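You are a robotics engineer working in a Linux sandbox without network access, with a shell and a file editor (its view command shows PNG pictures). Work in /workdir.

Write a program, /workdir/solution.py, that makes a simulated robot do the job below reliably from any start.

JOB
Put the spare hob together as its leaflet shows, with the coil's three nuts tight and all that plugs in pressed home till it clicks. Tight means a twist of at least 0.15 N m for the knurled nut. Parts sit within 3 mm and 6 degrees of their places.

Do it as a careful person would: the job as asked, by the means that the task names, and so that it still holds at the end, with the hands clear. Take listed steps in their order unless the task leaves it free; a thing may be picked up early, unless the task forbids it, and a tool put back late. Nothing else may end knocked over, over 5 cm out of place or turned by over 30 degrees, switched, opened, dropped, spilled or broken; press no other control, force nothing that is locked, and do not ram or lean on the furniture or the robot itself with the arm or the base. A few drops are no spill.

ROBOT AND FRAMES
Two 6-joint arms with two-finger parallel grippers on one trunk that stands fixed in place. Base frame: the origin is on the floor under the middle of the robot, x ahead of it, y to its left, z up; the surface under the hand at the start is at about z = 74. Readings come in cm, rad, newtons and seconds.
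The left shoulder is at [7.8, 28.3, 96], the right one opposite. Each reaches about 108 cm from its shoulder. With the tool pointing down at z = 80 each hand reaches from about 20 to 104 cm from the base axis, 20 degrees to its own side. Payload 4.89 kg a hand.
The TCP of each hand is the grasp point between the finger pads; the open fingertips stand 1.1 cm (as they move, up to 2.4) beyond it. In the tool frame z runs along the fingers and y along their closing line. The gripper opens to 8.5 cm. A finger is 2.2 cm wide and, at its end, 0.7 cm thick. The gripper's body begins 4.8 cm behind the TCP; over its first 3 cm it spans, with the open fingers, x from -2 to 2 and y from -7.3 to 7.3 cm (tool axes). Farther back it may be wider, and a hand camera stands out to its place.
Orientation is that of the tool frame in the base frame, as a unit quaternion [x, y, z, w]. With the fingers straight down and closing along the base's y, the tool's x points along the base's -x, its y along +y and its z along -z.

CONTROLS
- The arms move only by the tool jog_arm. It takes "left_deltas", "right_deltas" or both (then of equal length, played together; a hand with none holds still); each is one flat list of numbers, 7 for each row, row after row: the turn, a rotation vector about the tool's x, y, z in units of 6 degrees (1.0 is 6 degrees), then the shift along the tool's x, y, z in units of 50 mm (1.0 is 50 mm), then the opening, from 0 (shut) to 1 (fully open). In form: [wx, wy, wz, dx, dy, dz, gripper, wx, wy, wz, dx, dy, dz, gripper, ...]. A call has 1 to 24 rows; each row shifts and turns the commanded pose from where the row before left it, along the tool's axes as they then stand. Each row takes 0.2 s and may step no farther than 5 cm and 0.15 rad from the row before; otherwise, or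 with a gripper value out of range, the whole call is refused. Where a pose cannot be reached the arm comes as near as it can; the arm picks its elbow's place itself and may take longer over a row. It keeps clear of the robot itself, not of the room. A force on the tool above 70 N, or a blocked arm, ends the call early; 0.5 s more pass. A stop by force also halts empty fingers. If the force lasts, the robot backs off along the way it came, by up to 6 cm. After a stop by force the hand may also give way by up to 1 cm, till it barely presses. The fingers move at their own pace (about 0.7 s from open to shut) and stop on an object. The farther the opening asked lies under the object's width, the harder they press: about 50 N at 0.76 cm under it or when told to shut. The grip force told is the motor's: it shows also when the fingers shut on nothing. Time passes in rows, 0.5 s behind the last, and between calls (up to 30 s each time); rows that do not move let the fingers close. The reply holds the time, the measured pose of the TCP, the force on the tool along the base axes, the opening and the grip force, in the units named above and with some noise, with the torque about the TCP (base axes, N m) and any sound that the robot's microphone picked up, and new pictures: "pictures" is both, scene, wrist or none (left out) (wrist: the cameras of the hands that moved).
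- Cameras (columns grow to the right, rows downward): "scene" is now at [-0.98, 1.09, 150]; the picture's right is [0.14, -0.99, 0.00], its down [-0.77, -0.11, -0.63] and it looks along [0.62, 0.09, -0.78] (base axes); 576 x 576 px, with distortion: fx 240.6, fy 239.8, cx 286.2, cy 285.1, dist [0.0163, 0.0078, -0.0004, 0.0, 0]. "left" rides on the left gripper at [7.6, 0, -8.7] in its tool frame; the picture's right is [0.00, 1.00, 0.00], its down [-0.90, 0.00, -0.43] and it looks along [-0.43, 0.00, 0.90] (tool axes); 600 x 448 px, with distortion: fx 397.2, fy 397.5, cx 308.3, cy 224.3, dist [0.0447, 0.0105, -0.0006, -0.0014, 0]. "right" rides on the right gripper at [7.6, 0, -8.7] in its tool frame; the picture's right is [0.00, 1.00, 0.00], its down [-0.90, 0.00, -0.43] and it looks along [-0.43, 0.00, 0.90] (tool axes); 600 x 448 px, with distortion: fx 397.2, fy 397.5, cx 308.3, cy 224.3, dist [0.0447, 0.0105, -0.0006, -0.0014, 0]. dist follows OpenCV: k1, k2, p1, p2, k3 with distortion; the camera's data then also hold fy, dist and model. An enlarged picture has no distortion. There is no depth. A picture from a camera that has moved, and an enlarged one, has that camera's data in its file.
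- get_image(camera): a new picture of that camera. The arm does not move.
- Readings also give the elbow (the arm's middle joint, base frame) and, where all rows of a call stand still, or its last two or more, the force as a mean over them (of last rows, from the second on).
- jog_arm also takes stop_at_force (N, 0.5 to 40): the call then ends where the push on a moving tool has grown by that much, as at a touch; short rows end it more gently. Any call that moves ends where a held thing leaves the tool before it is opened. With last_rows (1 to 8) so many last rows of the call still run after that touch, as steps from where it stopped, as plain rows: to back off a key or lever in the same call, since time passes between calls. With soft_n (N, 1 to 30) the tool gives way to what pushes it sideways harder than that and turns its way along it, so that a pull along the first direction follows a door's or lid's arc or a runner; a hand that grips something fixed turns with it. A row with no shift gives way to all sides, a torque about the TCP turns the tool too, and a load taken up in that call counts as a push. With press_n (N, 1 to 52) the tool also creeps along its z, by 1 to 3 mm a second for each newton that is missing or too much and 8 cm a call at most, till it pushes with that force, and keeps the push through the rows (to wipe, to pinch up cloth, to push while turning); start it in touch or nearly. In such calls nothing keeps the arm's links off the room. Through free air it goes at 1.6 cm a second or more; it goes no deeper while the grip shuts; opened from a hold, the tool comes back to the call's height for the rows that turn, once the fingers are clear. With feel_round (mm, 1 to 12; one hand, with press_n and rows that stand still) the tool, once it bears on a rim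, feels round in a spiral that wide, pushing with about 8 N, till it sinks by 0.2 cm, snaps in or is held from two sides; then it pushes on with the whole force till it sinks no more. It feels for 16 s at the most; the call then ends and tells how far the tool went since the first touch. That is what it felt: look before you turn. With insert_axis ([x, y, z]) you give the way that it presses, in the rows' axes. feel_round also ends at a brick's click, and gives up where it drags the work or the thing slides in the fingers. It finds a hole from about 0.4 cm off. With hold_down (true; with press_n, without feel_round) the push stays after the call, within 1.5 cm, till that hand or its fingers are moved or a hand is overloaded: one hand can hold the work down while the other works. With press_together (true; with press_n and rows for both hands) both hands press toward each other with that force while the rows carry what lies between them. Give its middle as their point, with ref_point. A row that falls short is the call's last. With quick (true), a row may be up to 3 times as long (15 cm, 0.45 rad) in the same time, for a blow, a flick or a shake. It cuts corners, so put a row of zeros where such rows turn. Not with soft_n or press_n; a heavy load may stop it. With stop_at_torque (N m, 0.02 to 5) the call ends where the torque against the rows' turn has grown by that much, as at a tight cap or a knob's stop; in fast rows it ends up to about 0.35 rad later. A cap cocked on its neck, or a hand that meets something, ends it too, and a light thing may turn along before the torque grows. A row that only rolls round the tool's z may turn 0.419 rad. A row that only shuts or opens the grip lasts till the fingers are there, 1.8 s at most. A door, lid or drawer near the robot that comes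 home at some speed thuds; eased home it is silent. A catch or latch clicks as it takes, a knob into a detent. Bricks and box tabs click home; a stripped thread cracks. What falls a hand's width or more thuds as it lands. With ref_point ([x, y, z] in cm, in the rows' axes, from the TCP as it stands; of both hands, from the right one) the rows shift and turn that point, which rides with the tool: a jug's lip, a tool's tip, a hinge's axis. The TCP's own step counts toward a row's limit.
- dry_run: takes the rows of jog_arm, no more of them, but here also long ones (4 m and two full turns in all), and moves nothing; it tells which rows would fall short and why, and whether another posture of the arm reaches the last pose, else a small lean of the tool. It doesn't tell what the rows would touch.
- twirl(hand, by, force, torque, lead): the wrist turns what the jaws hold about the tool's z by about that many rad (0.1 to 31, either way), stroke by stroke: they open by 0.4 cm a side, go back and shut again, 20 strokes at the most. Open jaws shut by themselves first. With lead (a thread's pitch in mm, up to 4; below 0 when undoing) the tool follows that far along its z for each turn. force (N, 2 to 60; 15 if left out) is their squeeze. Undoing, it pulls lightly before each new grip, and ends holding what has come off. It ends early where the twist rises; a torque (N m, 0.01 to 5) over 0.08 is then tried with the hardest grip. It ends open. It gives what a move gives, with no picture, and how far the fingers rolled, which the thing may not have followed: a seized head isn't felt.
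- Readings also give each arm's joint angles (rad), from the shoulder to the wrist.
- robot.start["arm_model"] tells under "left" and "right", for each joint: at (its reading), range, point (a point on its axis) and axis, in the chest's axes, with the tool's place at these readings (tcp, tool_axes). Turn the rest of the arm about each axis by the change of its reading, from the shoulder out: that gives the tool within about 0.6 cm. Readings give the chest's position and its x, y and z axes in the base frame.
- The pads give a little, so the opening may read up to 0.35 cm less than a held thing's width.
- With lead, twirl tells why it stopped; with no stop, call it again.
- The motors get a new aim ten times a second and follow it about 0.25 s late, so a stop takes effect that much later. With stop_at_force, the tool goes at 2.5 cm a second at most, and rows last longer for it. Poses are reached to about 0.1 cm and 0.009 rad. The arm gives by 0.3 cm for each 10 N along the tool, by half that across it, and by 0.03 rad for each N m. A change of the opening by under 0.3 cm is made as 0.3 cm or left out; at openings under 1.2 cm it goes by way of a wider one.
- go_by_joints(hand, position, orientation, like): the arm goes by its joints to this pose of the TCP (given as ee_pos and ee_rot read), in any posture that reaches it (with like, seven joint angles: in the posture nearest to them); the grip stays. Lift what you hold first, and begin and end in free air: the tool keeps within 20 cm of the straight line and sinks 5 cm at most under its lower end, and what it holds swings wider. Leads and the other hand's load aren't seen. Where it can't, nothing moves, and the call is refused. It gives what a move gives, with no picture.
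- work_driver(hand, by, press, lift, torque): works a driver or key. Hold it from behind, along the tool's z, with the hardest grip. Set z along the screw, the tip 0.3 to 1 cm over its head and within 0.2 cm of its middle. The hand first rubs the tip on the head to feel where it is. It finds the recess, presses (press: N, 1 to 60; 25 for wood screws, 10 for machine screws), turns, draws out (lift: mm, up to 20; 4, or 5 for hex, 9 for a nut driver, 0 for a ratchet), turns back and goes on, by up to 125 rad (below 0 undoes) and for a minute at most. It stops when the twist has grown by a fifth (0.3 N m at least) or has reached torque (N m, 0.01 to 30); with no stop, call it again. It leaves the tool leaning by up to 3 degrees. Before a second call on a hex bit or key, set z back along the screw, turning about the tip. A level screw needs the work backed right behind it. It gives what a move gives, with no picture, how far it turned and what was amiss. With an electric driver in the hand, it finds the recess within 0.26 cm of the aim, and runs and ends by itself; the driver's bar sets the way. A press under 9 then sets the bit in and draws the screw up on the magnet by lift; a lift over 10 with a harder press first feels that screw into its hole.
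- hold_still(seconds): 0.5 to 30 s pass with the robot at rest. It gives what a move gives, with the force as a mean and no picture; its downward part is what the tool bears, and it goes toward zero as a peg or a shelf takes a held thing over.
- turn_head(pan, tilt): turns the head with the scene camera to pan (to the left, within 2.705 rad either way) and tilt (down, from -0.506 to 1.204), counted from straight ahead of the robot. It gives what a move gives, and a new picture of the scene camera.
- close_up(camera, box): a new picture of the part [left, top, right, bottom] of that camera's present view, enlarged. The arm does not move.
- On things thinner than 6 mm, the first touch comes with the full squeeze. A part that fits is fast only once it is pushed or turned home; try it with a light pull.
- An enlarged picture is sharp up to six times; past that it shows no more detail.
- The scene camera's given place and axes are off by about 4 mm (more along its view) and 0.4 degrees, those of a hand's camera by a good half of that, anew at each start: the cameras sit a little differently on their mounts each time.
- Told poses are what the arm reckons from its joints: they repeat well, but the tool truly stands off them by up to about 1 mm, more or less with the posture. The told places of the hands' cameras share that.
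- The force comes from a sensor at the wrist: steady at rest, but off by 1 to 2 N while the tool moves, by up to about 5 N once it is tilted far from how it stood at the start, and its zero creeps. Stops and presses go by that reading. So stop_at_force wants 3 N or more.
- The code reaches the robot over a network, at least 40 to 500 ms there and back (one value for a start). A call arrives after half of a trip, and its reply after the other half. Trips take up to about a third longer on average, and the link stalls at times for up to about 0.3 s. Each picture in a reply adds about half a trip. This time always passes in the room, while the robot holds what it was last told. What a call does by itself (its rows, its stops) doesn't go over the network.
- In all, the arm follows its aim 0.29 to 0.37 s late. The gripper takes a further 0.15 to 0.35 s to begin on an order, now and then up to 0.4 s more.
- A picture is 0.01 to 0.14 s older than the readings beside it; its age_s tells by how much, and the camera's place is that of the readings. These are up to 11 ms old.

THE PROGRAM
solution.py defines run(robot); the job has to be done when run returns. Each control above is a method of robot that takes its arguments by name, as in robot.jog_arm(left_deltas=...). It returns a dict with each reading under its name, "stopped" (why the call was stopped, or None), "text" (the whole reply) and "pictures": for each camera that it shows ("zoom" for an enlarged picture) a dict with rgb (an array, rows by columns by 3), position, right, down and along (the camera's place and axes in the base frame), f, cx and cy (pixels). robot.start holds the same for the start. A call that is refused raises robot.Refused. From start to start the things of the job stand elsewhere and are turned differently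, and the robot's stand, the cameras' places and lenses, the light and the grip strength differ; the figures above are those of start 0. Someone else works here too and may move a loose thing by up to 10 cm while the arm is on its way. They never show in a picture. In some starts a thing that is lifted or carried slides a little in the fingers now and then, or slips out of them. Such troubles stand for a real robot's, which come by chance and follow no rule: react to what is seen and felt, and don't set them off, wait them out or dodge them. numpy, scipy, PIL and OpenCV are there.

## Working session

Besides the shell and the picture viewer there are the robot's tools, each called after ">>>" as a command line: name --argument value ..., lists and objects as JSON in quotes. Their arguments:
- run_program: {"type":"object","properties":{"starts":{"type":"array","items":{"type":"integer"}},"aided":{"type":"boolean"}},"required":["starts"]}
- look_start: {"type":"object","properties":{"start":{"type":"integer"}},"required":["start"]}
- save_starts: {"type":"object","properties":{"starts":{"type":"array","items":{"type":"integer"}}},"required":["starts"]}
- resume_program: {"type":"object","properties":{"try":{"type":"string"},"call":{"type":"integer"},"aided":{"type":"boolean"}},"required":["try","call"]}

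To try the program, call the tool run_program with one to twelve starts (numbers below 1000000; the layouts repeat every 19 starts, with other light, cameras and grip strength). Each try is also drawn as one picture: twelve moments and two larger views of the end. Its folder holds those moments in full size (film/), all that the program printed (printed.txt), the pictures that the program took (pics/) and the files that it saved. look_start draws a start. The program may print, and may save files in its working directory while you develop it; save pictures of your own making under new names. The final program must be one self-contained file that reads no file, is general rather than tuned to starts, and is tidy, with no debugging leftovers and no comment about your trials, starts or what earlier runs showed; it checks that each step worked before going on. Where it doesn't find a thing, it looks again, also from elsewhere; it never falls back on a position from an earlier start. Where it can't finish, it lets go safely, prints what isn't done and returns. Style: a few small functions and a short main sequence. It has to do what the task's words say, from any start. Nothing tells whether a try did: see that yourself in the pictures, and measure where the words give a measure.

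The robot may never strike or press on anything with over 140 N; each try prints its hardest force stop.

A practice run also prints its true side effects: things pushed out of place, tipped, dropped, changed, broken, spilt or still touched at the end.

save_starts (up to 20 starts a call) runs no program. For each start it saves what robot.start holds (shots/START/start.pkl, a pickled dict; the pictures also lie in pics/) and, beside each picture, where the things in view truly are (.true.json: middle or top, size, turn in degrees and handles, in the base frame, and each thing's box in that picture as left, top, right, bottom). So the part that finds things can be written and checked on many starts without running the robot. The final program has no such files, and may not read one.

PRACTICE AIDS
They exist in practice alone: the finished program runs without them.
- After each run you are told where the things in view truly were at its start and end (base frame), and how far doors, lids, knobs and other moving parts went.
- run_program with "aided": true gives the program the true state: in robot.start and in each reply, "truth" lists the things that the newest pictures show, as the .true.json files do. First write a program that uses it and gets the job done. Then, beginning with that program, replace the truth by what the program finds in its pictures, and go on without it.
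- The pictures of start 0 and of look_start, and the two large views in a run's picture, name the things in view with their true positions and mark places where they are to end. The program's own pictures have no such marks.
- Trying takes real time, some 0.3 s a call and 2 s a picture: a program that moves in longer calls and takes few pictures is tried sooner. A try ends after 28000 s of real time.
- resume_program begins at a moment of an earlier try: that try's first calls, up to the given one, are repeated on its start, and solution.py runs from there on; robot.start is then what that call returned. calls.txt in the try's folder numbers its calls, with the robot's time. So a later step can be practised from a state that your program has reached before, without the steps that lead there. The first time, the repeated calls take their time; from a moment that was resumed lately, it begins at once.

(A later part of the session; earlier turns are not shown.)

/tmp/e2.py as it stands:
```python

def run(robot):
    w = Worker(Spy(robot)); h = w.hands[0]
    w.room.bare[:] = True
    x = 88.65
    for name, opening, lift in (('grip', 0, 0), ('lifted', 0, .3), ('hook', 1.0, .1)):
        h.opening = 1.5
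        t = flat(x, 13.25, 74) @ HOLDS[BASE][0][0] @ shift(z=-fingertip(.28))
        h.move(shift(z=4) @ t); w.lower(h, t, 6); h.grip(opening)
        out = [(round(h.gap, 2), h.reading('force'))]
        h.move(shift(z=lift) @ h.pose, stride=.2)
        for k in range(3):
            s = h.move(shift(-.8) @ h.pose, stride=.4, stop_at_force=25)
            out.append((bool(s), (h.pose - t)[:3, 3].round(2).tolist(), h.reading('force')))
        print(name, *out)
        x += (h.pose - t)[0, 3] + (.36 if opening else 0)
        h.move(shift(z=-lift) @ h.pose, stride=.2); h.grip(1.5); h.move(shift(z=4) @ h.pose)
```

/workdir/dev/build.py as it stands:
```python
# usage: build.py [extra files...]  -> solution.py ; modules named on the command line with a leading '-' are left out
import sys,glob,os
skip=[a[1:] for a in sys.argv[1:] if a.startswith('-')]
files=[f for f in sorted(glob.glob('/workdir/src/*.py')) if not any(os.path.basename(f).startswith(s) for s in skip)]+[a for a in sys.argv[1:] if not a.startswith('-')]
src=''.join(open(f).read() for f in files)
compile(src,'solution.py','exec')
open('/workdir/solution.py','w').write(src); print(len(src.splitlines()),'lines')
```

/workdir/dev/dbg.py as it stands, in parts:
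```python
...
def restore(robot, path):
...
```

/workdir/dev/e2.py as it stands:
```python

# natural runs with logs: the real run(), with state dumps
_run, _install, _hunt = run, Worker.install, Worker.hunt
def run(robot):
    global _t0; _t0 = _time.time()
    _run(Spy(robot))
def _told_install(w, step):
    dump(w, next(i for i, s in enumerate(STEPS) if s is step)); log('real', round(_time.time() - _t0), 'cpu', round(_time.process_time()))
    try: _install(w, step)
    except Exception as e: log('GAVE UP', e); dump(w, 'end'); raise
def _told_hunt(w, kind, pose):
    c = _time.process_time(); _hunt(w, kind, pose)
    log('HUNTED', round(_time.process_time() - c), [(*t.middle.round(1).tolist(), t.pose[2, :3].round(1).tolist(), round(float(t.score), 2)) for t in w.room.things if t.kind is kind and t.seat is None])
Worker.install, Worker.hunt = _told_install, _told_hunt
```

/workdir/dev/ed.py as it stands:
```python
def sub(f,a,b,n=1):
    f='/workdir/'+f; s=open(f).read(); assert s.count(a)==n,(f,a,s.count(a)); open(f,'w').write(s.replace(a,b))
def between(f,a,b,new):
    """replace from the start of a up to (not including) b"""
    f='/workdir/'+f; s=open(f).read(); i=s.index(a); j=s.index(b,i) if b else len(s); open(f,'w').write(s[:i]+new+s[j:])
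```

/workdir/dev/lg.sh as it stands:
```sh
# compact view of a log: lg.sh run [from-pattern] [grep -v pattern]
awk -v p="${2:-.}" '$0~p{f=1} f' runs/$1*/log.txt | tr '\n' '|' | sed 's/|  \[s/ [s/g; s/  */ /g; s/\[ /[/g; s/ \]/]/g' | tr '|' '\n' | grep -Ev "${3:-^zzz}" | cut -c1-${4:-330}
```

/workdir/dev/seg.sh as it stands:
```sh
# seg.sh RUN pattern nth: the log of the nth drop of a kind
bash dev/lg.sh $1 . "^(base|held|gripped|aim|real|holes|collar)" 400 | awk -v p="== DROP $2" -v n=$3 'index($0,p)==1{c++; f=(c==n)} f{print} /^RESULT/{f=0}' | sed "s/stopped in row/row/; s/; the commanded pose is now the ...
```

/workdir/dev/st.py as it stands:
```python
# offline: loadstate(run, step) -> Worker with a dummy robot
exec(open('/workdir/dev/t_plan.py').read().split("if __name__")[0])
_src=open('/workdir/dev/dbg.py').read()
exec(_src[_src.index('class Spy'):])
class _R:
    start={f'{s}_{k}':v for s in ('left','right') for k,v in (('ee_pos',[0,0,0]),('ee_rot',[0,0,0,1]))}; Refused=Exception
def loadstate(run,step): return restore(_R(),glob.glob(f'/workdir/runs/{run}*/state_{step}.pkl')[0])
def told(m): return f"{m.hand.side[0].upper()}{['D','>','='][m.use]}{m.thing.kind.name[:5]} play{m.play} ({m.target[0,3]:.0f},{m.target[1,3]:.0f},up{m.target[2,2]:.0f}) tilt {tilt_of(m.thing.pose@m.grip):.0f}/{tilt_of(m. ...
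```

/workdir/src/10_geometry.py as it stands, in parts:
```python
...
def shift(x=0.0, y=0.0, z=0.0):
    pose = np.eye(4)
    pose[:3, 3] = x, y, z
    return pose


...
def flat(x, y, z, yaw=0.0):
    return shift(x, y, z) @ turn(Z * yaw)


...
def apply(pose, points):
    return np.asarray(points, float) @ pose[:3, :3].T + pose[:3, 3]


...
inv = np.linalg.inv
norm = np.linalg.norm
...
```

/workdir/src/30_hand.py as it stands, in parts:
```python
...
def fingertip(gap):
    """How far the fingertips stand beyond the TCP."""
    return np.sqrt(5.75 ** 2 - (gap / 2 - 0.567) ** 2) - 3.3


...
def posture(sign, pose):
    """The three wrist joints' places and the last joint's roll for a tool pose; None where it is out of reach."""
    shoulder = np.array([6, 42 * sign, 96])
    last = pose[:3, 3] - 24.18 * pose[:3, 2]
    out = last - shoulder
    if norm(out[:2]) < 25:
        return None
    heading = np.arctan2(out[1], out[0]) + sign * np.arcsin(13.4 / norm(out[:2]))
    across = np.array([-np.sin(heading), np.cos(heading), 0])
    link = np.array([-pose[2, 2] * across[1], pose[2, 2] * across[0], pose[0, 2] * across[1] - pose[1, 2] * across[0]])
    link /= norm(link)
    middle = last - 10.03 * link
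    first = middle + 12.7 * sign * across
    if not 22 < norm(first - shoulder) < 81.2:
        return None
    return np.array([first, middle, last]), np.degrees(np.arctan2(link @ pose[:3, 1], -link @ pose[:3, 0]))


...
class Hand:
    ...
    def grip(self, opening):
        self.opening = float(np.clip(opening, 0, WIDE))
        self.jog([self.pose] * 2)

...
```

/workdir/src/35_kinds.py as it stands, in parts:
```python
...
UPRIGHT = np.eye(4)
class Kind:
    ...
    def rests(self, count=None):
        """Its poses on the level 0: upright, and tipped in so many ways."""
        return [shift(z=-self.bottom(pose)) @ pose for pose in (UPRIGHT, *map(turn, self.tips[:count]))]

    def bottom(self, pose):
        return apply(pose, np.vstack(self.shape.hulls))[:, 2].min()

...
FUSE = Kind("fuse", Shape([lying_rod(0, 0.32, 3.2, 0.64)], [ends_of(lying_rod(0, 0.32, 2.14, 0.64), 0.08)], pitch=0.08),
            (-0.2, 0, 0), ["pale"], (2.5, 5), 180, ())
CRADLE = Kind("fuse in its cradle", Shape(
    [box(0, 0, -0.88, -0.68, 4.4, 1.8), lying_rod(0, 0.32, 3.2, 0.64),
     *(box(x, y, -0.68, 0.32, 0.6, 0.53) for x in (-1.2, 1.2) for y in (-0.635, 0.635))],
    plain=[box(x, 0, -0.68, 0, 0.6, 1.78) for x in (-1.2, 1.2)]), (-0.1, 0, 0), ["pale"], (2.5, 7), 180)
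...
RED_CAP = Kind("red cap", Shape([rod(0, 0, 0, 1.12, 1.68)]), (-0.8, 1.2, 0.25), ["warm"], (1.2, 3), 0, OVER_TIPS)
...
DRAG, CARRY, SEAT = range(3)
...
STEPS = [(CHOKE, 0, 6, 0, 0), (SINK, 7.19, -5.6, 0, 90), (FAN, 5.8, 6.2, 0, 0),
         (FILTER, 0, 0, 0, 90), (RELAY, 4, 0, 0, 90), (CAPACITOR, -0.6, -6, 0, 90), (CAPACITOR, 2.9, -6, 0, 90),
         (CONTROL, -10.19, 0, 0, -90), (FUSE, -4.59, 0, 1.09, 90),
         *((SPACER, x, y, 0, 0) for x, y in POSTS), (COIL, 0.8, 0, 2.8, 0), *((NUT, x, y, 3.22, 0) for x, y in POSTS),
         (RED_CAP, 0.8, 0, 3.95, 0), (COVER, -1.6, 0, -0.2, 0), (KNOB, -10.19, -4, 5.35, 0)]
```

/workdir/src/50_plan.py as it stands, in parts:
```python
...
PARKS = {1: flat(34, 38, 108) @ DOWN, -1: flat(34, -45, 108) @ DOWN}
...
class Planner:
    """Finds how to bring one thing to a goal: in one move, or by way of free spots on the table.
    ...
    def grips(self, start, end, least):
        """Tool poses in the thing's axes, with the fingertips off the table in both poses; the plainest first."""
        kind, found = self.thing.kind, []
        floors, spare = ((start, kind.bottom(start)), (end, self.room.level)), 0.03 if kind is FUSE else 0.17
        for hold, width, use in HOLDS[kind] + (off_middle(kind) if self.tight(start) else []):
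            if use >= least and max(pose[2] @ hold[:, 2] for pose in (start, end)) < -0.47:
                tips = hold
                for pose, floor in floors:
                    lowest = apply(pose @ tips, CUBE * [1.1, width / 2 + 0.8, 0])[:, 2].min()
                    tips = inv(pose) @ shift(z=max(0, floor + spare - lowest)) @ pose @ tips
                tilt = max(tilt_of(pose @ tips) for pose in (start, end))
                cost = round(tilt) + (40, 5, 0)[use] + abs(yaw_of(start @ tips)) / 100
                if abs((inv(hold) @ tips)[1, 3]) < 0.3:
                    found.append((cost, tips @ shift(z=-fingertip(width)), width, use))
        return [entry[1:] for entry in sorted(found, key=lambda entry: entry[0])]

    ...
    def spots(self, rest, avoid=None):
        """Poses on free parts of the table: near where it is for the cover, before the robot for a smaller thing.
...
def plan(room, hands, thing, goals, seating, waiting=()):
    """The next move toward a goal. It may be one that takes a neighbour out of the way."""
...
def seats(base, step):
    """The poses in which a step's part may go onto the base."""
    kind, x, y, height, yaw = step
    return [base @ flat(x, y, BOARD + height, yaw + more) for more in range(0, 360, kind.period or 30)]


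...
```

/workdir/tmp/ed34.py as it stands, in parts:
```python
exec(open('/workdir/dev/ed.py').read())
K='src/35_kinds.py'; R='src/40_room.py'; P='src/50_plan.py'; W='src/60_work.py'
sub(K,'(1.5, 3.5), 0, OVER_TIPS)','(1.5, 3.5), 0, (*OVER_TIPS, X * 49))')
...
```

>>> run_program --starts '[38,39,41,43]' --aided true

```text
start 38: the program ran to its end; ended at 622 s after 370 calls; force stops 0; side effects: none; picture: runs/033_start38/film.png
truly, at the start (base frame, cm): fan middle [67.8, -12.7, 74.7], turned 96.0 degrees; heat sink middle [92.6, -28.7, 75.2], turned -175.0 degrees; copper choke middle [47.6, 14.1, 74.7], turned -77.0 degrees; copper coil middle [82.4, -9.9, 74.9], turned -99.0 degrees; white spacer middle [50.2, -20.1, 75.4], turned -115.0 degrees; white spacer middle [84.5, -32.2, 75.4], turned -63.0 degrees; white spacer middle [82.5, -25.7, 75.4], turned 78.0 degrees; glass-topped cover middle [75.9, 46.7, 77.7], turned 87.0 degrees; black capacitor middle [87.8, 19.0, 74.8], turned 105.0 degrees; black capacitor middle [69.9, -23.6, 74.8], turned 40.0 degrees; blue relay middle [48.4, -26.1, 74.9], turned -9.0 degrees; yellow filter middle [49.8, -30.4, 74.6], turned 62.0 degrees; fuse middle [60.8, 47.8, 75.2], turned -90.0 degrees; control board middle [45.6, 25.2, 75.2], turned 45.0 degrees; knurled nut middle [59.7, -5.0, 74.7], turned -84.0 degrees; knurled nut middle [45.5, -8.3, 74.7], turned -143.0 degrees
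truly, at the end (base frame, cm): fan middle [67.8, -12.7, 74.7], turned 96.0 degrees; heat sink middle [92.6, -28.7, 75.2], turned -175.0 degrees; copper choke middle [47.6, 14.1, 74.7], turned -77.0 degrees; copper coil middle [82.4, -9.9, 74.9], turned -99.0 degrees; white spacer middle [50.2, -20.1, 75.4], turned -115.0 degrees; white spacer middle [84.5, -32.2, 75.4], turned -63.0 degrees; white spacer middle [82.5, -25.7, 75.4], turned 78.0 degrees; glass-topped cover middle [66.8, 44.6, 77.7], turned 88.0 degrees; black capacitor middle [87.8, 19.0, 74.8], turned 105.0 degrees; black capacitor middle [69.9, -23.6, 74.8], turned 40.0 degrees; blue relay middle [48.4, -26.1, 74.9], turned -9.0 degrees; yellow filter middle [49.8, -30.4, 74.6], turned 62.0 degrees; fuse middle [60.8, 47.8, 75.2], turned -90.0 degrees; control board middle [45.6, 25.2, 75.2], turned 45.0 degrees; knurled nut middle [59.7, -5.0, 74.7], turned -84.0 degrees; knurled nut middle [45.5, -8.3, 74.7], turned -143.0 degrees
Trying again: test drop.
Trying again: test drop.
Trying again: test drop.
Trying again: the hand does not hold the red cap.
Trying again: test drop.
Trying again: test drop.
Trying again: test drop.
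lost ['fuse']

start 39: the program ran to its end; ended at 980 s after 576 calls; force stops 0; side effects: none; picture: runs/033_start39/film.png
truly, at the start (base frame, cm): fan middle [87.2, -20.9, 74.7], turned 0.0 degrees; heat sink middle [77.4, -15.5, 75.2], turned 72.0 degrees; copper choke middle [67.3, 15.2, 74.7], turned -35.0 degrees; copper coil middle [99.5, -8.6, 74.9], turned -92.0 degrees; white spacer middle [60.6, -2.5, 75.4], turned -32.0 degrees; white spacer middle [77.0, -6.7, 75.4], turned 137.0 degrees; white spacer middle [81.9, -8.5, 75.4], turned -12.0 degrees; glass-topped cover middle [94.5, 38.3, 77.7], turned 2.0 degrees; black capacitor middle [68.9, -32.3, 74.8], turned -123.0 degrees; black capacitor middle [86.4, -10.2, 74.8], turned 162.0 degrees; blue relay middle [68.1, -22.0, 74.9], turned -160.0 degrees; yellow filter middle [81.1, -25.3, 74.6], turned 168.0 degrees; fuse middle [75.8, 47.8, 75.2], turned -90.0 degrees; control board middle [68.3, 3.7, 75.2], turned -88.0 degrees; knurled nut middle [74.7, -25.5, 74.7], turned -105.0 degrees; knurled nut middle [65.6, -14.6, 74.7], turned -96.0 degrees
truly, at the end (base frame, cm): fan middle [87.2, -20.9, 74.7], turned 0.0 degrees; heat sink middle [77.4, -15.5, 75.2], turned 72.0 degrees; copper choke middle [58.0, 8.0, 74.7], turned -33.0 degrees; copper coil middle [99.5, -8.6, 74.9], turned -92.0 degrees; white spacer middle [60.6, -2.5, 75.4], turned -32.0 degrees; white spacer middle [77.0, -6.7, 75.4], turned 137.0 degrees; white spacer middle [81.9, -8.5, 75.4], turned -12.0 degrees; glass-topped cover middle [94.5, 38.3, 77.7], turned 2.0 degrees; black capacitor middle [68.9, -32.3, 74.8], turned -123.0 degrees; black capacitor middle [86.4, -10.2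, 74.8], turned 162.0 degrees; blue relay middle [68.1, -22.0, 74.9], turned -160.0 degrees; yellow filter middle [81.1, -25.3, 74.6], turned 168.0 degrees; fuse middle [53.9, 13.9, 74.3], turned 180.0 degrees; control board middle [62.0, 22.1, 77.4], turned -90.0 degrees; knurled nut middle [74.7, -25.5, 74.7], turned -105.0 degrees; knurled nut middle [65.6, -14.6, 74.7], turned -96.0 degrees
Trying again: the base met something.
Trying again: test drop.
Trying again: the fingers met something at the red cap.
Trying again: test drop.
Trying again: test drop.
Trying again: test drop.
Trying again: test drop.
Trying again: the hand does not hold the red cap.
Trying again: the hand does not hold the red cap.
Trying again: test drop.
Trying again: test drop.
Trying again: test drop.
Trying again: test drop.
Trying again: test drop.
lost []

start 41: the program ran to its end; ended at 784 s after 592 calls; force stops 0; side effects: none; picture: runs/033_start41/film.png
truly, at the start (base frame, cm): fan middle [84.8, 6.7, 74.7], turned -75.0 degrees; heat sink middle [61.1, -7.3, 75.2], turned 145.0 degrees; copper choke middle [67.7, -34.8, 74.7], turned -7.0 degrees; copper coil middle [75.8, -12.2, 74.9], turned -96.0 degrees; white spacer middle [57.0, -15.0, 75.4], turned -111.0 degrees; white spacer middle [50.7, 1.2, 75.4], turned 125.0 degrees; white spacer middle [50.7, 17.0, 75.4], turned -53.0 degrees; glass-topped cover middle [73.3, 36.2, 77.7], turned 91.0 degrees; black capacitor middle [89.6, -17.7, 74.8], turned -41.0 degrees; black capacitor middle [55.7, -25.5, 74.8], turned -159.0 degrees; blue relay middle [41.3, -37.4, 74.9], turned -121.0 degrees; yellow filter middle [46.9, -19.7, 74.6], turned 41.0 degrees; control board middle [62.8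, 54.7, 75.2], turned 157.0 degrees; knurled nut middle [52.9, -12.5, 74.7], turned 143.0 degrees; knurled nut middle [60.5, -23.8, 74.7], turned -148.0 degrees; knurled nut middle [78.2, -35.6, 74.7], turned 170.0 degrees
truly, at the end (base frame, cm): fan middle [84.8, 6.7, 74.7], turned -75.0 degrees; heat sink middle [61.1, -7.3, 75.2], turned 145.0 degrees; copper choke middle [67.7, -34.8, 74.7], turned -7.0 degrees; copper coil middle [75.8, -12.2, 74.9], turned -96.0 degrees; white spacer middle [57.0, -15.0, 75.4], turned -111.0 degrees; white spacer middle [50.7, 1.2, 75.4], turned 125.0 degrees; white spacer middle [50.7, 17.0, 75.4], turned -53.0 degrees; glass-topped cover middle [76.1, 38.0, 77.7], turned 165.0 degrees; black capacitor middle [89.6, -17.7, 74.8], turned -41.0 degrees; black capacitor middle [55.7, -25.5, 74.8], turned -159.0 degrees; blue relay middle [41.3, -37.4, 74.9], turned -121.0 degrees; yellow filter middle [46.9, -19.7, 74.6], turned 41.0 degrees; fuse middle [42.0, 8.1, 74.3], turned -90.0 degrees; control board middle [62.8, 54.7, 75.2], turned 157.0 degrees; knurled nut middle [52.9, -12.5, 74.7], turned 143.0 degrees; knurled nut middle [60.5, -23.8, 74.7], turned -148.0 degrees
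Trying again: test drop.
Trying again: the right hand was held up on its way (None).
Trying again: the hand does not hold the red cap.
Trying again: the red cap is not where it was.
Trying again: the hand does not hold the red cap.
Trying again: the hand does not hold the red cap.
Trying again: the hand does not hold the red cap.
Trying again: something slipped out of the left hand.
Trying again: test drop.
Trying again: test drop.
Trying again: test drop.
Trying again: test drop.
lost ['red cap']

start 43: the program ran to its end; ended at 818 s after 531 calls; force stops 0; side effects: none; picture: runs/033_start43/film.png
truly, at the start (base frame, cm): fan middle [91.2, -29.5, 74.7], turned 104.0 degrees; heat sink middle [40.9, -26.5, 75.2], turned 94.0 degrees; copper choke middle [62.8, -19.3, 74.7], turned 110.0 degrees; copper coil middle [78.3, -8.6, 74.9], turned -93.0 degrees; white spacer middle [70.5, -27.4, 75.4], turned -69.0 degrees; white spacer middle [43.3, -12.3, 75.4], turned 62.0 degrees; white spacer middle [50.1, 6.4, 75.4], turned 91.0 degrees; glass-topped cover middle [72.9, 44.6, 77.7], turned -91.0 degrees; black capacitor middle [65.2, -3.8, 74.8], turned 13.0 degrees; black capacitor middle [69.0, -34.4, 74.8], turned -75.0 degrees; blue relay middle [51.9, 2.2, 74.9], turned -36.0 degrees; yellow filter middle [59.9, -12.1, 74.6], turned 141.0 degrees; fuse middle [55.8, 47.8, 75.2], turned -90.0 degrees; control board middle [41.1, 17.5, 75.2], turned -57.0 degrees; knurled nut middle [66.4, 28.2, 74.7], turned 16.0 degrees; knurled nut middle [82.1, 23.3, 74.7], turned -105.0 degrees
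truly, at the end (base frame, cm): fan middle [91.2, -29.5, 74.7], turned 104.0 degrees; heat sink middle [40.9, -26.5, 75.2], turned 94.0 degrees; copper choke middle [62.8, -19.3, 74.7], turned 110.0 degrees; copper coil middle [78.3, -8.6, 74.9], turned -93.0 degrees; white spacer middle [70.5, -27.4, 75.4], turned -69.0 degrees; white spacer middle [43.3, -12.3, 75.4], turned 62.0 degrees; white spacer middle [50.1, 6.4, 75.4], turned 91.0 degrees; glass-topped cover middle [72.9, 44.6, 77.7], turned -91.0 degrees; black capacitor middle [65.2, -3.8, 74.8], turned 13.0 degrees; black capacitor middle [69.0, -34.4, 74.8], turned -75.0 degrees; blue relay middle [51.9, 2.2, 74.9], turned -36.0 degrees; yellow filter middle [59.9, -12.1, 74.6], turned 141.0 degrees; fuse middle [46.0, -4.1, 74.3], turned -134.0 degrees; control board middle [41.1, 17.5, 75.2], turned -57.0 degrees; knurled nut middle [66.4, 28.2, 74.7], turned 16.0 degrees; knurled nut middle [82.1, 23.3, 74.7], turned -105.0 degrees
Trying again: test drop.
Trying again: test drop.
Trying again: test drop.
Trying again: the fuse is not where it was.
Trying again: test drop.
Trying again: test drop.
Trying again: test drop.
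Trying again: test drop.
Trying again: the hand does not hold the red cap.
Trying again: test drop.
Trying again: test drop.
Trying again: test drop.
lost []
```

```bash
cd /workdir && grep -h "^RESULT" runs/033_*/log.txt | cut -c8-60 | tr '\n' ';'; echo; bash dev/seg.sh 033_start41 "red cap" 1 150 | grep -v "^rival\|^TRUTH set"; bash dev/seg.sh 033_start38 "fuse" 1 200; bash dev/lg.sh 033_start39 . zzz 250 | head -22
```

```text
red cap ok 2 55;fuse LOST 1 not found;red cap ok 3 62;red cap ok 2 45;red cap ok 2 46;red cap ok 2 68;red cap ok 3 102;fuse ok 1 46;red cap ok 2 47;fuse ok 1 43;red cap ok 4 73;fuse ok 1 37;red cap ok 2 46;fuse ok 1 40;red cap ok 3 75;fuse ok 1 36;red cap LOST 11 attempts;fuse ok 2 148;fuse ok 1 35;fuse ok 1 37;fuse ok 1 37;fuse ok 1 36;red cap ok 2 52;fuse ok 1 46;red cap ok 1 39;fuse ok 2 53;red cap ok 2 44;fuse ok 1 39;red cap ok 5 88;fuse ok 1 37;red cap ok 1 38;fuse ok 1 36;
== DROP red cap call 190
MOVE left red cap 1 0.60 [61.92 -30.35 74.56] [42. 8.]
sight red cap 0.95 [-0.07 -0.08] 3.70 [s001]
grip -0.03 1.68 1.68 46.50
dropped at [60.2 -26.57 85.32]
TROUBLE test drop [60.2 -26.57 85.32]
HUNTED 3 [(61.1, -34.8, 74.6, [0, 0, 1], 0.96)]
MOVE left red cap 1 0.60 [61.14 -34.78 74.56] [42. 8.]
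sight red cap 0.96 [0.02 -0.] 1.60 [s003]
MOVE right red cap 1 0.35 [61.16 -34.78 74.56] [41.44 8.]
sight red cap 0.94 [0.04 0.05] 0.89 [s004]
grip 0.02 1.68 1.68 42.00
 #227 jog_arm right hand out of reach, approached as far as the arm can: row 22 (row 22: the arm would meet the robot's body; short by 1.2 cm and 0.05
TROUBLE the right hand was held up on its way (None) [40.14 6.78 79.72]
put 0.42 [0.1, -0.9, -0.2]
MOVE left red cap 1 0.60 [61.22 -34.81 74.56] [42. 8.]
sight red cap 0.97 [-0.04 0.09] -8.50 [s006]
grip -0.04 1.68 1.68 37.10
put -0.05 [-0.4, -0.2, -0.6]
MOVE left red cap 1 0.35 [42. 8. 74.56] [42. 8.56]
sight red cap 0.91 [-0.02 -0.1] 0.28 [s008]
grip 0.01 1.68 1.68 61.10
put 0.00 [-1.4, -0.7, -1.8]
MOVE left red cap 1 0.35 [42. 8. 74.84] [42. 8.]
sight red cap 0.94 [0.21 0.08] -1.86 [s010]
grip 0.05 0.89 1.68 0.20
TROUBLE the hand does not hold the red cap [42.12 5.89 76.73]
MOVE left red cap 1 0.60 [42.06 19.36 74.84] [42.56 8.]
sight red cap 0.91 [0.05 0.02] 0.01 [s011]
grip -0.04 1.68 1.68 43.10
put -0.01 [0.3, 0.2, 0.3]
MOVE left red cap 1 0.35 [42. 8. 74.84] [42. 8.]
sight red cap 0.42 [-1.4 -0.24] -2.05 [s013]
TROUBLE the red cap is not where it was [37.74 8.04 80.88]
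MOVE left red cap 1 0.35 [40.28 7.79 74.56] [42. 8.56]
sight red cap 0.95 [0.01 -0.04] 0.02 [s014]
grip 0.01 1.63 1.68 38.70
put -0.01 [-1, -1.2, -0.9]
MOVE left red cap 1 0.35 [42. 8. 74.84] [42. 8.]
sight red cap 0.88 [0.4 0.3] 1.23 [s016]
grip -0.08 0.89 1.68 0.00
TROUBLE the hand does not hold the red cap [42.5 6.19 76.61]
MOVE left red cap 1 0.35 [42.07 9.57 74.84] [42. 8.]
sight red cap 0.94 [0.09 0.07] 0.05 [s017]
grip 0.02 0.77 1.68 0.10
TROUBLE the hand does not hold the red cap [40.85 7.94 76.71]
MOVE left red cap 1 0.35 [47.5 11.44 74.84] [42. 8.]
sight red cap 0.90 [0.01 -0.02] 1.14 [s018]
grip 0.06 0.91 1.68 0.00
TROUBLE the hand does not hold the red cap [48.05 9.35 76.67]
RESULT red cap LOST 11 attempts
== DROP fuse call 189
MOVE left cover 1 0.60 [75.88 46.59 80.65] [80. 42.]
sight cover 0.87 [0.01 0.13] -0.16 [s006]
grip 0.03 2.01 2.00 45.80
dropped at [55.34 38.8 87.05]
TROUBLE test drop [55.34 38.8 87.05]
TRUTH {(66.8, 44.6, 77.7, 88, 0)}
HUNTED 2 [(66.9, 44.6, 80.6, [0, 0, 1], 0.89)]
RESULT fuse LOST 1 not found
calibrated True
calibrated True
room [('nut', 62.0, -27.0, 0.85), ('relay', 68.0, -22.0, 0.84), ('red cap', 86.0, -29.0, 0.92), ('filter', 81.0, -25.0, 0.8), ('nut', 75.0, -26.0, 0.84), ('nut', 65.0, -15.0, 0.82), ('fan', 87.0, -21.0, 0.81), ('capacitor', 69.0, -32.0, 0.8), ('space
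MOVE left choke 1 0.60 [67.1 15.2 74.85] [58. 8.]
sight choke 0.91 [0.2 -0.03] 3.03 [s001]
grip 0.07 3.01 3.00 43.60
gripped 0.91 [-0.01 0.] 0.00 [s002]
put 0.40 [-0.4, -0.5, 0.6]
MOVE left control board 1 0.60 [68.29 3.69 75.2] [62. 22.]
sight control board 0.77 [0.51 -0.08] -0.59 [s003]
grip -0.09 3.60 3.55 43.10
gripped 0.82 [-0.23 0.03] 0.00 [s004]
put 0.27 [-2.0, -0.8, 3.1]
MOVE left base 0 0.60 [86.85 13.21 76.92] [79.95 10.48]
sight base 0.91 [0.16 0.14] 0.15 [s005]
grip 0.06 0.24 0.28 50.10
TROUBLE the base met something [71.97 12.05 78.27]
MOVE left base 0 0.60 [83.41 12.15 76.92] [79.95 10.39]
sight base 0.88 [-0.06 -0.02] -0.05 [s006]
grip -0.03 0.28 0.28 50.60
== DROP red cap call 189
MOVE right red cap 1 0.60 [85.88 -28.7 74.56] [56. 2.]
```

```bash
cd /workdir && grep -h "robot's body\|out of reach" runs/0[23]*/log.txt | cut -c1-170 | sort | uniq -c | head; cat > tmp/t.py <<'E'
exec(open('/workdir/dev/st.py').read())
w=loadstate('033_start41','red'); room=w.room
def body(h,tool): return posture(h.sign,tool)[0].round(0).tolist(), norm(posture(h.sign,tool)[0][:,:2],axis=1).min().round(1)
cap=[t for t in room.things if t.kind is RED_CAP][0]
cap.pose=flat(61.16,-34.78,74)@RED_CAP.rests()[2]; room.shunned=[]
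m=plan(room,w.hands,cap,Planner(room,w.hands,cap).spots(UPRIGHT),False); print(told(m),(m.target@m.grip)[:3,3],body(m.hand,m.target@m.grip))
ds=[]
for f in sorted(glob.glob('/workdir/runs/030*/state_0.pkl')):
    w=restore(_R(),f); room,hands,base=w.room,w.hands,w.base
    for step in STEPS:
        c=[t for t in room.things if t.kind is (CRADLE if step[0] is FUSE else step[0]) and t.seat is None]
        if not c: continue
        thing=max(c,key=lambda t:t.score); goals=seats(base.pose,step)
        for k in range(9):
            try: m=plan(room,hands,thing,goals,True)
            except Trouble: break
            ds+=[float(body(m.hand,p@m.grip)[1]) for p in (m.thing.pose,m.target)]
            m.thing.pose=m.target
            if m.thing is thing and m.use==SEAT: break
        thing.pose=goals[0]; thing.seat=1
print(sorted(ds)[:30])
E
python3 tmp/t.py
```

```text
      1    #227 jog_arm right hand out of reach, approached as far as the arm can: row 22 (row 22: the arm would meet the robot's body; short by 1.2 cm and 0.052 rad)
      1    #409 jog_arm left hand out of reach, approached as far as the arm can: row 6 (row 6: the arm would meet the robot's body; short by 1.4 cm and 0.0 rad)
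      1    #558 jog_arm left hand out of reach, approached as far as the arm can: row 3 (row 3: joint 3 at its end (1 is at the shoulder); short by 0.5 cm and 0.0 rad)
R>red c play0.25 (41,8,up0) tilt 30/60 [39.724  8.    76.562] ([[26.0, -5.0, 82.0], [15.0, 1.0, 82.0], [19.0, 8.0, 89.0]], np.float64(15.1))
[25.7, 26.1, 26.4, 28.2, 28.4, 29.3, 30.6, 31.1, 31.7, 32.4, 33.0, 34.4, 34.8, 35.2, 36.3, 36.3, 36.5, 36.7, 37.0, 37.1, 37.1, 37.1, 37.6, 37.9, 38.0, 38.0, 38.0, 38.2, 38.3, 38.3]
```

```bash
cd /workdir && python3 - <<'E'
import sys; sys.path.insert(0,'dev')
from ed import *
sub('src/30_hand.py','''    first = middle + 12.7 * sign * across
    if not 22 < norm(first - shoulder) < 81.2:
        return None
    return np.array([first, middle, last]), np.degrees''','''    joints = np.array([middle + 12.7 * sign * across, middle, last])
    if not 22 < norm(joints[0] - shoulder) < 81.2 or norm(joints[:, :2], axis=1).min() < 21:
        return None
    return joints, np.degrees''')
sub('src/50_plan.py','''                if abs((inv(hold) @ tips)[1, 3]) < 0.3:
''','''                shallow = kind is RED_CAP and apply(inv(tips), kind.shape.middle)[2] > 0.15
                if abs((inv(hold) @ tips)[1, 3]) < 0.3 and not shallow:
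''')
E
cat > tmp/x.py <<'E'
KINDS = [RED_CAP]
ROUNDS = 8
E
python3 dev/build.py dev/dbg.py dev/e3.py tmp/x.py; python3 - <<'E'
exec(open('/workdir/dev/st.py').read())
w=loadstate('033_start41','red'); room=w.room
cap=[t for t in room.things if t.kind is RED_CAP][0]
for r in (0,1,2):
  for yaw in (0,50,100,200):
    cap.pose=flat(61.16,-24.78,74,yaw)@RED_CAP.rests()[r]; room.shunned=[]; out=[]
    for k in range(4):
        goals=seats(w.base.pose,STEPS[16])
        m=plan(room,w.hands,cap,goals,True); out.append(told(m)[:2]+told(m)[7:]+f' d{-apply(inv(m.grip@shift(z=fingertip(m.width))),RED_CAP.shape.middle)[2]:.2f}'); cap.pose=shift(z=74-RED_CAP.bottom(m.target))@m.target
        if m.use==SEAT: break
    print(r,*out)
print([posture(s,PARKS[s])[0].round() for s in (1,-1)])
E
```

```text
1941 lines
0 L>lay0.6 (42,8,up1) tilt 15/15 d0.12 L= play0.6 (69,13,up1) tilt 0/0 d0.26
0 L>lay0.6 (42,8,up1) tilt 15/15 d0.12 L= play0.6 (69,13,up1) tilt 0/0 d0.26
0 L>lay0.6 (42,8,up1) tilt 15/15 d0.12 L= play0.6 (69,13,up1) tilt 0/0 d0.26
0 L>lay0.6 (42,8,up1) tilt 15/15 d0.12 L= play0.6 (69,13,up1) tilt 0/0 d0.26
1 R> play0.25 (42,8,up1) tilt 45/45 d0.12 L= play0.6 (69,13,up1) tilt 0/0 d0.26
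1 R> play0.35 (42,8,up1) tilt 45/45 d0.12 L= play0.6 (69,13,up1) tilt 0/0 d0.26
1 R>lay0.35 (42,8,up1) tilt 15/15 d0.12 L= play0.6 (69,13,up1) tilt 0/0 d0.26
1 L>lay0.35 (42,8,up1) tilt 0/0 d-0.29 L= play0.6 (69,13,up1) tilt 0/0 d0.26
2 L>lay0.6 (42,8,up1) tilt 15/15 d0.12 L= play0.6 (69,13,up1) tilt 0/0 d0.26
2 L>lay0.6 (42,8,up1) tilt 15/15 d0.12 L= play0.6 (69,13,up1) tilt 0/0 d0.26
2 L>lay0.6 (42,8,up1) tilt 15/15 d0.12 L= play0.6 (69,13,up1) tilt 0/0 d0.26
2 L>lay0.6 (42,8,up1) tilt 15/15 d0.12 L= play0.6 (69,13,up1) tilt 0/0 d0.26
[array([[ 20.,  46., 132.],
       [ 25.,  35., 132.],
       [ 34.,  38., 132.]]), array([[ 19., -50., 132.],
       [ 26., -39., 132.],
       [ 34., -45., 132.]])]
```

>>> run_program --starts '[38,39,41]' --aided true

```text
start 38: the program ran to its end; ended at 775 s after 452 calls; force stops 0; side effects: none; picture: runs/034_start38/film.png
truly, at the start (base frame, cm): fan middle [67.8, -12.7, 74.7], turned 96.0 degrees; heat sink middle [92.6, -28.7, 75.2], turned -175.0 degrees; copper choke middle [47.6, 14.1, 74.7], turned -77.0 degrees; copper coil middle [82.4, -9.9, 74.9], turned -99.0 degrees; white spacer middle [50.2, -20.1, 75.4], turned -115.0 degrees; white spacer middle [84.5, -32.2, 75.4], turned -63.0 degrees; white spacer middle [82.5, -25.7, 75.4], turned 78.0 degrees; glass-topped cover middle [75.9, 46.7, 77.7], turned 87.0 degrees; black capacitor middle [87.8, 19.0, 74.8], turned 105.0 degrees; black capacitor middle [69.9, -23.6, 74.8], turned 40.0 degrees; blue relay middle [48.4, -26.1, 74.9], turned -9.0 degrees; yellow filter middle [49.8, -30.4, 74.6], turned 62.0 degrees; fuse middle [60.8, 47.8, 75.2], turned -90.0 degrees; control board middle [45.6, 25.2, 75.2], turned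 45.0 degrees; knurled nut middle [59.7, -5.0, 74.7], turned -84.0 degrees; knurled nut middle [45.5, -8.3, 74.7], turned -143.0 degrees
truly, at the end (base frame, cm): fan middle [67.8, -12.7, 74.7], turned 96.0 degrees; heat sink middle [92.6, -28.7, 75.2], turned -175.0 degrees; copper choke middle [47.6, 14.1, 74.7], turned -77.0 degrees; copper coil middle [82.4, -9.9, 74.9], turned -99.0 degrees; white spacer middle [50.2, -20.1, 75.4], turned -115.0 degrees; white spacer middle [84.5, -32.2, 75.4], turned -63.0 degrees; white spacer middle [82.5, -25.7, 75.4], turned 78.0 degrees; glass-topped cover middle [75.9, 46.7, 77.7], turned 87.0 degrees; black capacitor middle [87.8, 19.0, 74.8], turned 105.0 degrees; black capacitor middle [69.9, -23.6, 74.8], turned 40.0 degrees; blue relay middle [48.4, -26.1, 74.9], turned -9.0 degrees; yellow filter middle [49.8, -30.4, 74.6], turned 62.0 degrees; fuse middle [60.8, 47.8, 75.2], turned -90.0 degrees; control board middle [45.6, 25.2, 75.2], turned 45.0 degrees; knurled nut middle [59.7, -5.0, 74.7], turned -84.0 degrees; knurled nut middle [45.5, -8.3, 74.7], turned -143.0 degrees
Trying again: test drop.
Trying again: test drop.
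Trying again: test drop.
Trying again: test drop.
Trying again: test drop.
Trying again: test drop.
Trying again: test drop.
Trying again: test drop.
lost []

start 39: the program ran to its end; ended at 861 s after 504 calls; force stops 0; side effects: none; picture: runs/034_start39/film.png
truly, at the start (base frame, cm): fan middle [87.2, -20.9, 74.7], turned 0.0 degrees; heat sink middle [77.4, -15.5, 75.2], turned 72.0 degrees; copper choke middle [67.3, 15.2, 74.7], turned -35.0 degrees; copper coil middle [99.5, -8.6, 74.9], turned -92.0 degrees; white spacer middle [60.6, -2.5, 75.4], turned -32.0 degrees; white spacer middle [77.0, -6.7, 75.4], turned 137.0 degrees; white spacer middle [81.9, -8.5, 75.4], turned -12.0 degrees; glass-topped cover middle [94.5, 38.3, 77.7], turned 2.0 degrees; black capacitor middle [68.9, -32.3, 74.8], turned -123.0 degrees; black capacitor middle [86.4, -10.2, 74.8], turned 162.0 degrees; blue relay middle [68.1, -22.0, 74.9], turned -160.0 degrees; yellow filter middle [81.1, -25.3, 74.6], turned 168.0 degrees; fuse middle [75.8, 47.8, 75.2], turned -90.0 degrees; control board middle [68.3, 3.7, 75.2], turned -88.0 degrees; knurled nut middle [74.7, -25.5, 74.7], turned -105.0 degrees; knurled nut middle [65.6, -14.6, 74.7], turned -96.0 degrees
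truly, at the end (base frame, cm): fan middle [87.2, -20.9, 74.7], turned 0.0 degrees; heat sink middle [77.4, -15.5, 75.2], turned 72.0 degrees; copper choke middle [58.0, 8.0, 74.7], turned -38.0 degrees; copper coil middle [99.5, -8.6, 74.9], turned -92.0 degrees; white spacer middle [60.6, -2.5, 75.4], turned -32.0 degrees; white spacer middle [77.0, -6.7, 75.4], turned 137.0 degrees; white spacer middle [81.9, -8.5, 75.4], turned -12.0 degrees; glass-topped cover middle [94.5, 38.3, 77.7], turned 2.0 degrees; black capacitor middle [68.9, -32.3, 74.8], turned -123.0 degrees; black capacitor middle [86.4, -10.2, 74.8], turned 162.0 degrees; blue relay middle [68.1, -22.0, 74.9], turned -160.0 degrees; yellow filter middle [81.1, -25.3, 74.6], turned 168.0 degrees; fuse middle [75.8, 47.8, 75.2], turned -90.0 degrees; control board middle [62.0, 21.9, 77.4], turned -135.0 degrees; knurled nut middle [74.7, -25.5, 74.7], turned -105.0 degrees; knurled nut middle [65.6, -14.6, 74.7], turned -96.0 degrees
Trying again: something slipped out of the left hand.
Trying again: something slipped out of the left hand.
Trying again: test drop.
Trying again: test drop.
Trying again: test drop.
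Trying again: test drop.
Trying again: test drop.
Trying again: test drop.
Trying again: the red cap is not where it was.
Trying again: test drop.
Trying again: test drop.
lost []

start 41: the program ran to its end; ended at 728 s after 544 calls; force stops 0; side effects: none; picture: runs/034_start41/film.png
truly, at the start (base frame, cm): fan middle [84.8, 6.7, 74.7], turned -75.0 degrees; heat sink middle [61.1, -7.3, 75.2], turned 145.0 degrees; copper choke middle [67.7, -34.8, 74.7], turned -7.0 degrees; copper coil middle [75.8, -12.2, 74.9], turned -96.0 degrees; white spacer middle [57.0, -15.0, 75.4], turned -111.0 degrees; white spacer middle [50.7, 1.2, 75.4], turned 125.0 degrees; white spacer middle [50.7, 17.0, 75.4], turned -53.0 degrees; glass-topped cover middle [73.3, 36.2, 77.7], turned 91.0 degrees; black capacitor middle [89.6, -17.7, 74.8], turned -41.0 degrees; black capacitor middle [55.7, -25.5, 74.8], turned -159.0 degrees; blue relay middle [41.3, -37.4, 74.9], turned -121.0 degrees; yellow filter middle [46.9, -19.7, 74.6], turned 41.0 degrees; control board middle [62.8, 54.7, 75.2], turned 157.0 degrees; knurled nut middle [52.9, -12.5, 74.7], turned 143.0 degrees; knurled nut middle [60.5, -23.8, 74.7], turned -148.0 degrees; knurled nut middle [78.2, -35.6, 74.7], turned 170.0 degrees
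truly, at the end (base frame, cm): fan middle [84.8, 6.7, 74.7], turned -75.0 degrees; heat sink middle [61.1, -7.3, 75.2], turned 145.0 degrees; copper choke middle [67.7, -34.8, 74.7], turned -7.0 degrees; copper coil middle [75.8, -12.2, 74.9], turned -96.0 degrees; white spacer middle [57.0, -15.0, 75.4], turned -111.0 degrees; white spacer middle [50.7, 1.2, 75.4], turned 125.0 degrees; white spacer middle [50.7, 17.0, 75.4], turned -53.0 degrees; glass-topped cover middle [73.3, 36.2, 77.7], turned 91.0 degrees; black capacitor middle [89.6, -17.7, 74.8], turned -41.0 degrees; black capacitor middle [55.7, -25.5, 74.8], turned -159.0 degrees; blue relay middle [41.3, -37.4, 74.9], turned -121.0 degrees; yellow filter middle [46.9, -19.7, 74.6], turned 41.0 degrees; control board middle [62.8, 54.7, 75.2], turned 157.0 degrees; knurled nut middle [52.9, -12.5, 74.7], turned 143.0 degrees; knurled nut middle [60.5, -23.8, 74.7], turned -148.0 degrees; knurled nut middle [78.2, -35.6, 74.7], turned 170.0 degrees
Trying again: test drop.
Trying again: test drop.
Trying again: test drop.
Trying again: test drop.
Trying again: test drop.
Trying again: test drop.
Trying again: test drop.
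Trying again: test drop.
lost []
```

```bash
cd /workdir && python3 dev/build.py dev/dbg.py dev/e2.py; nproc
```

```text
1896 lines
2
```

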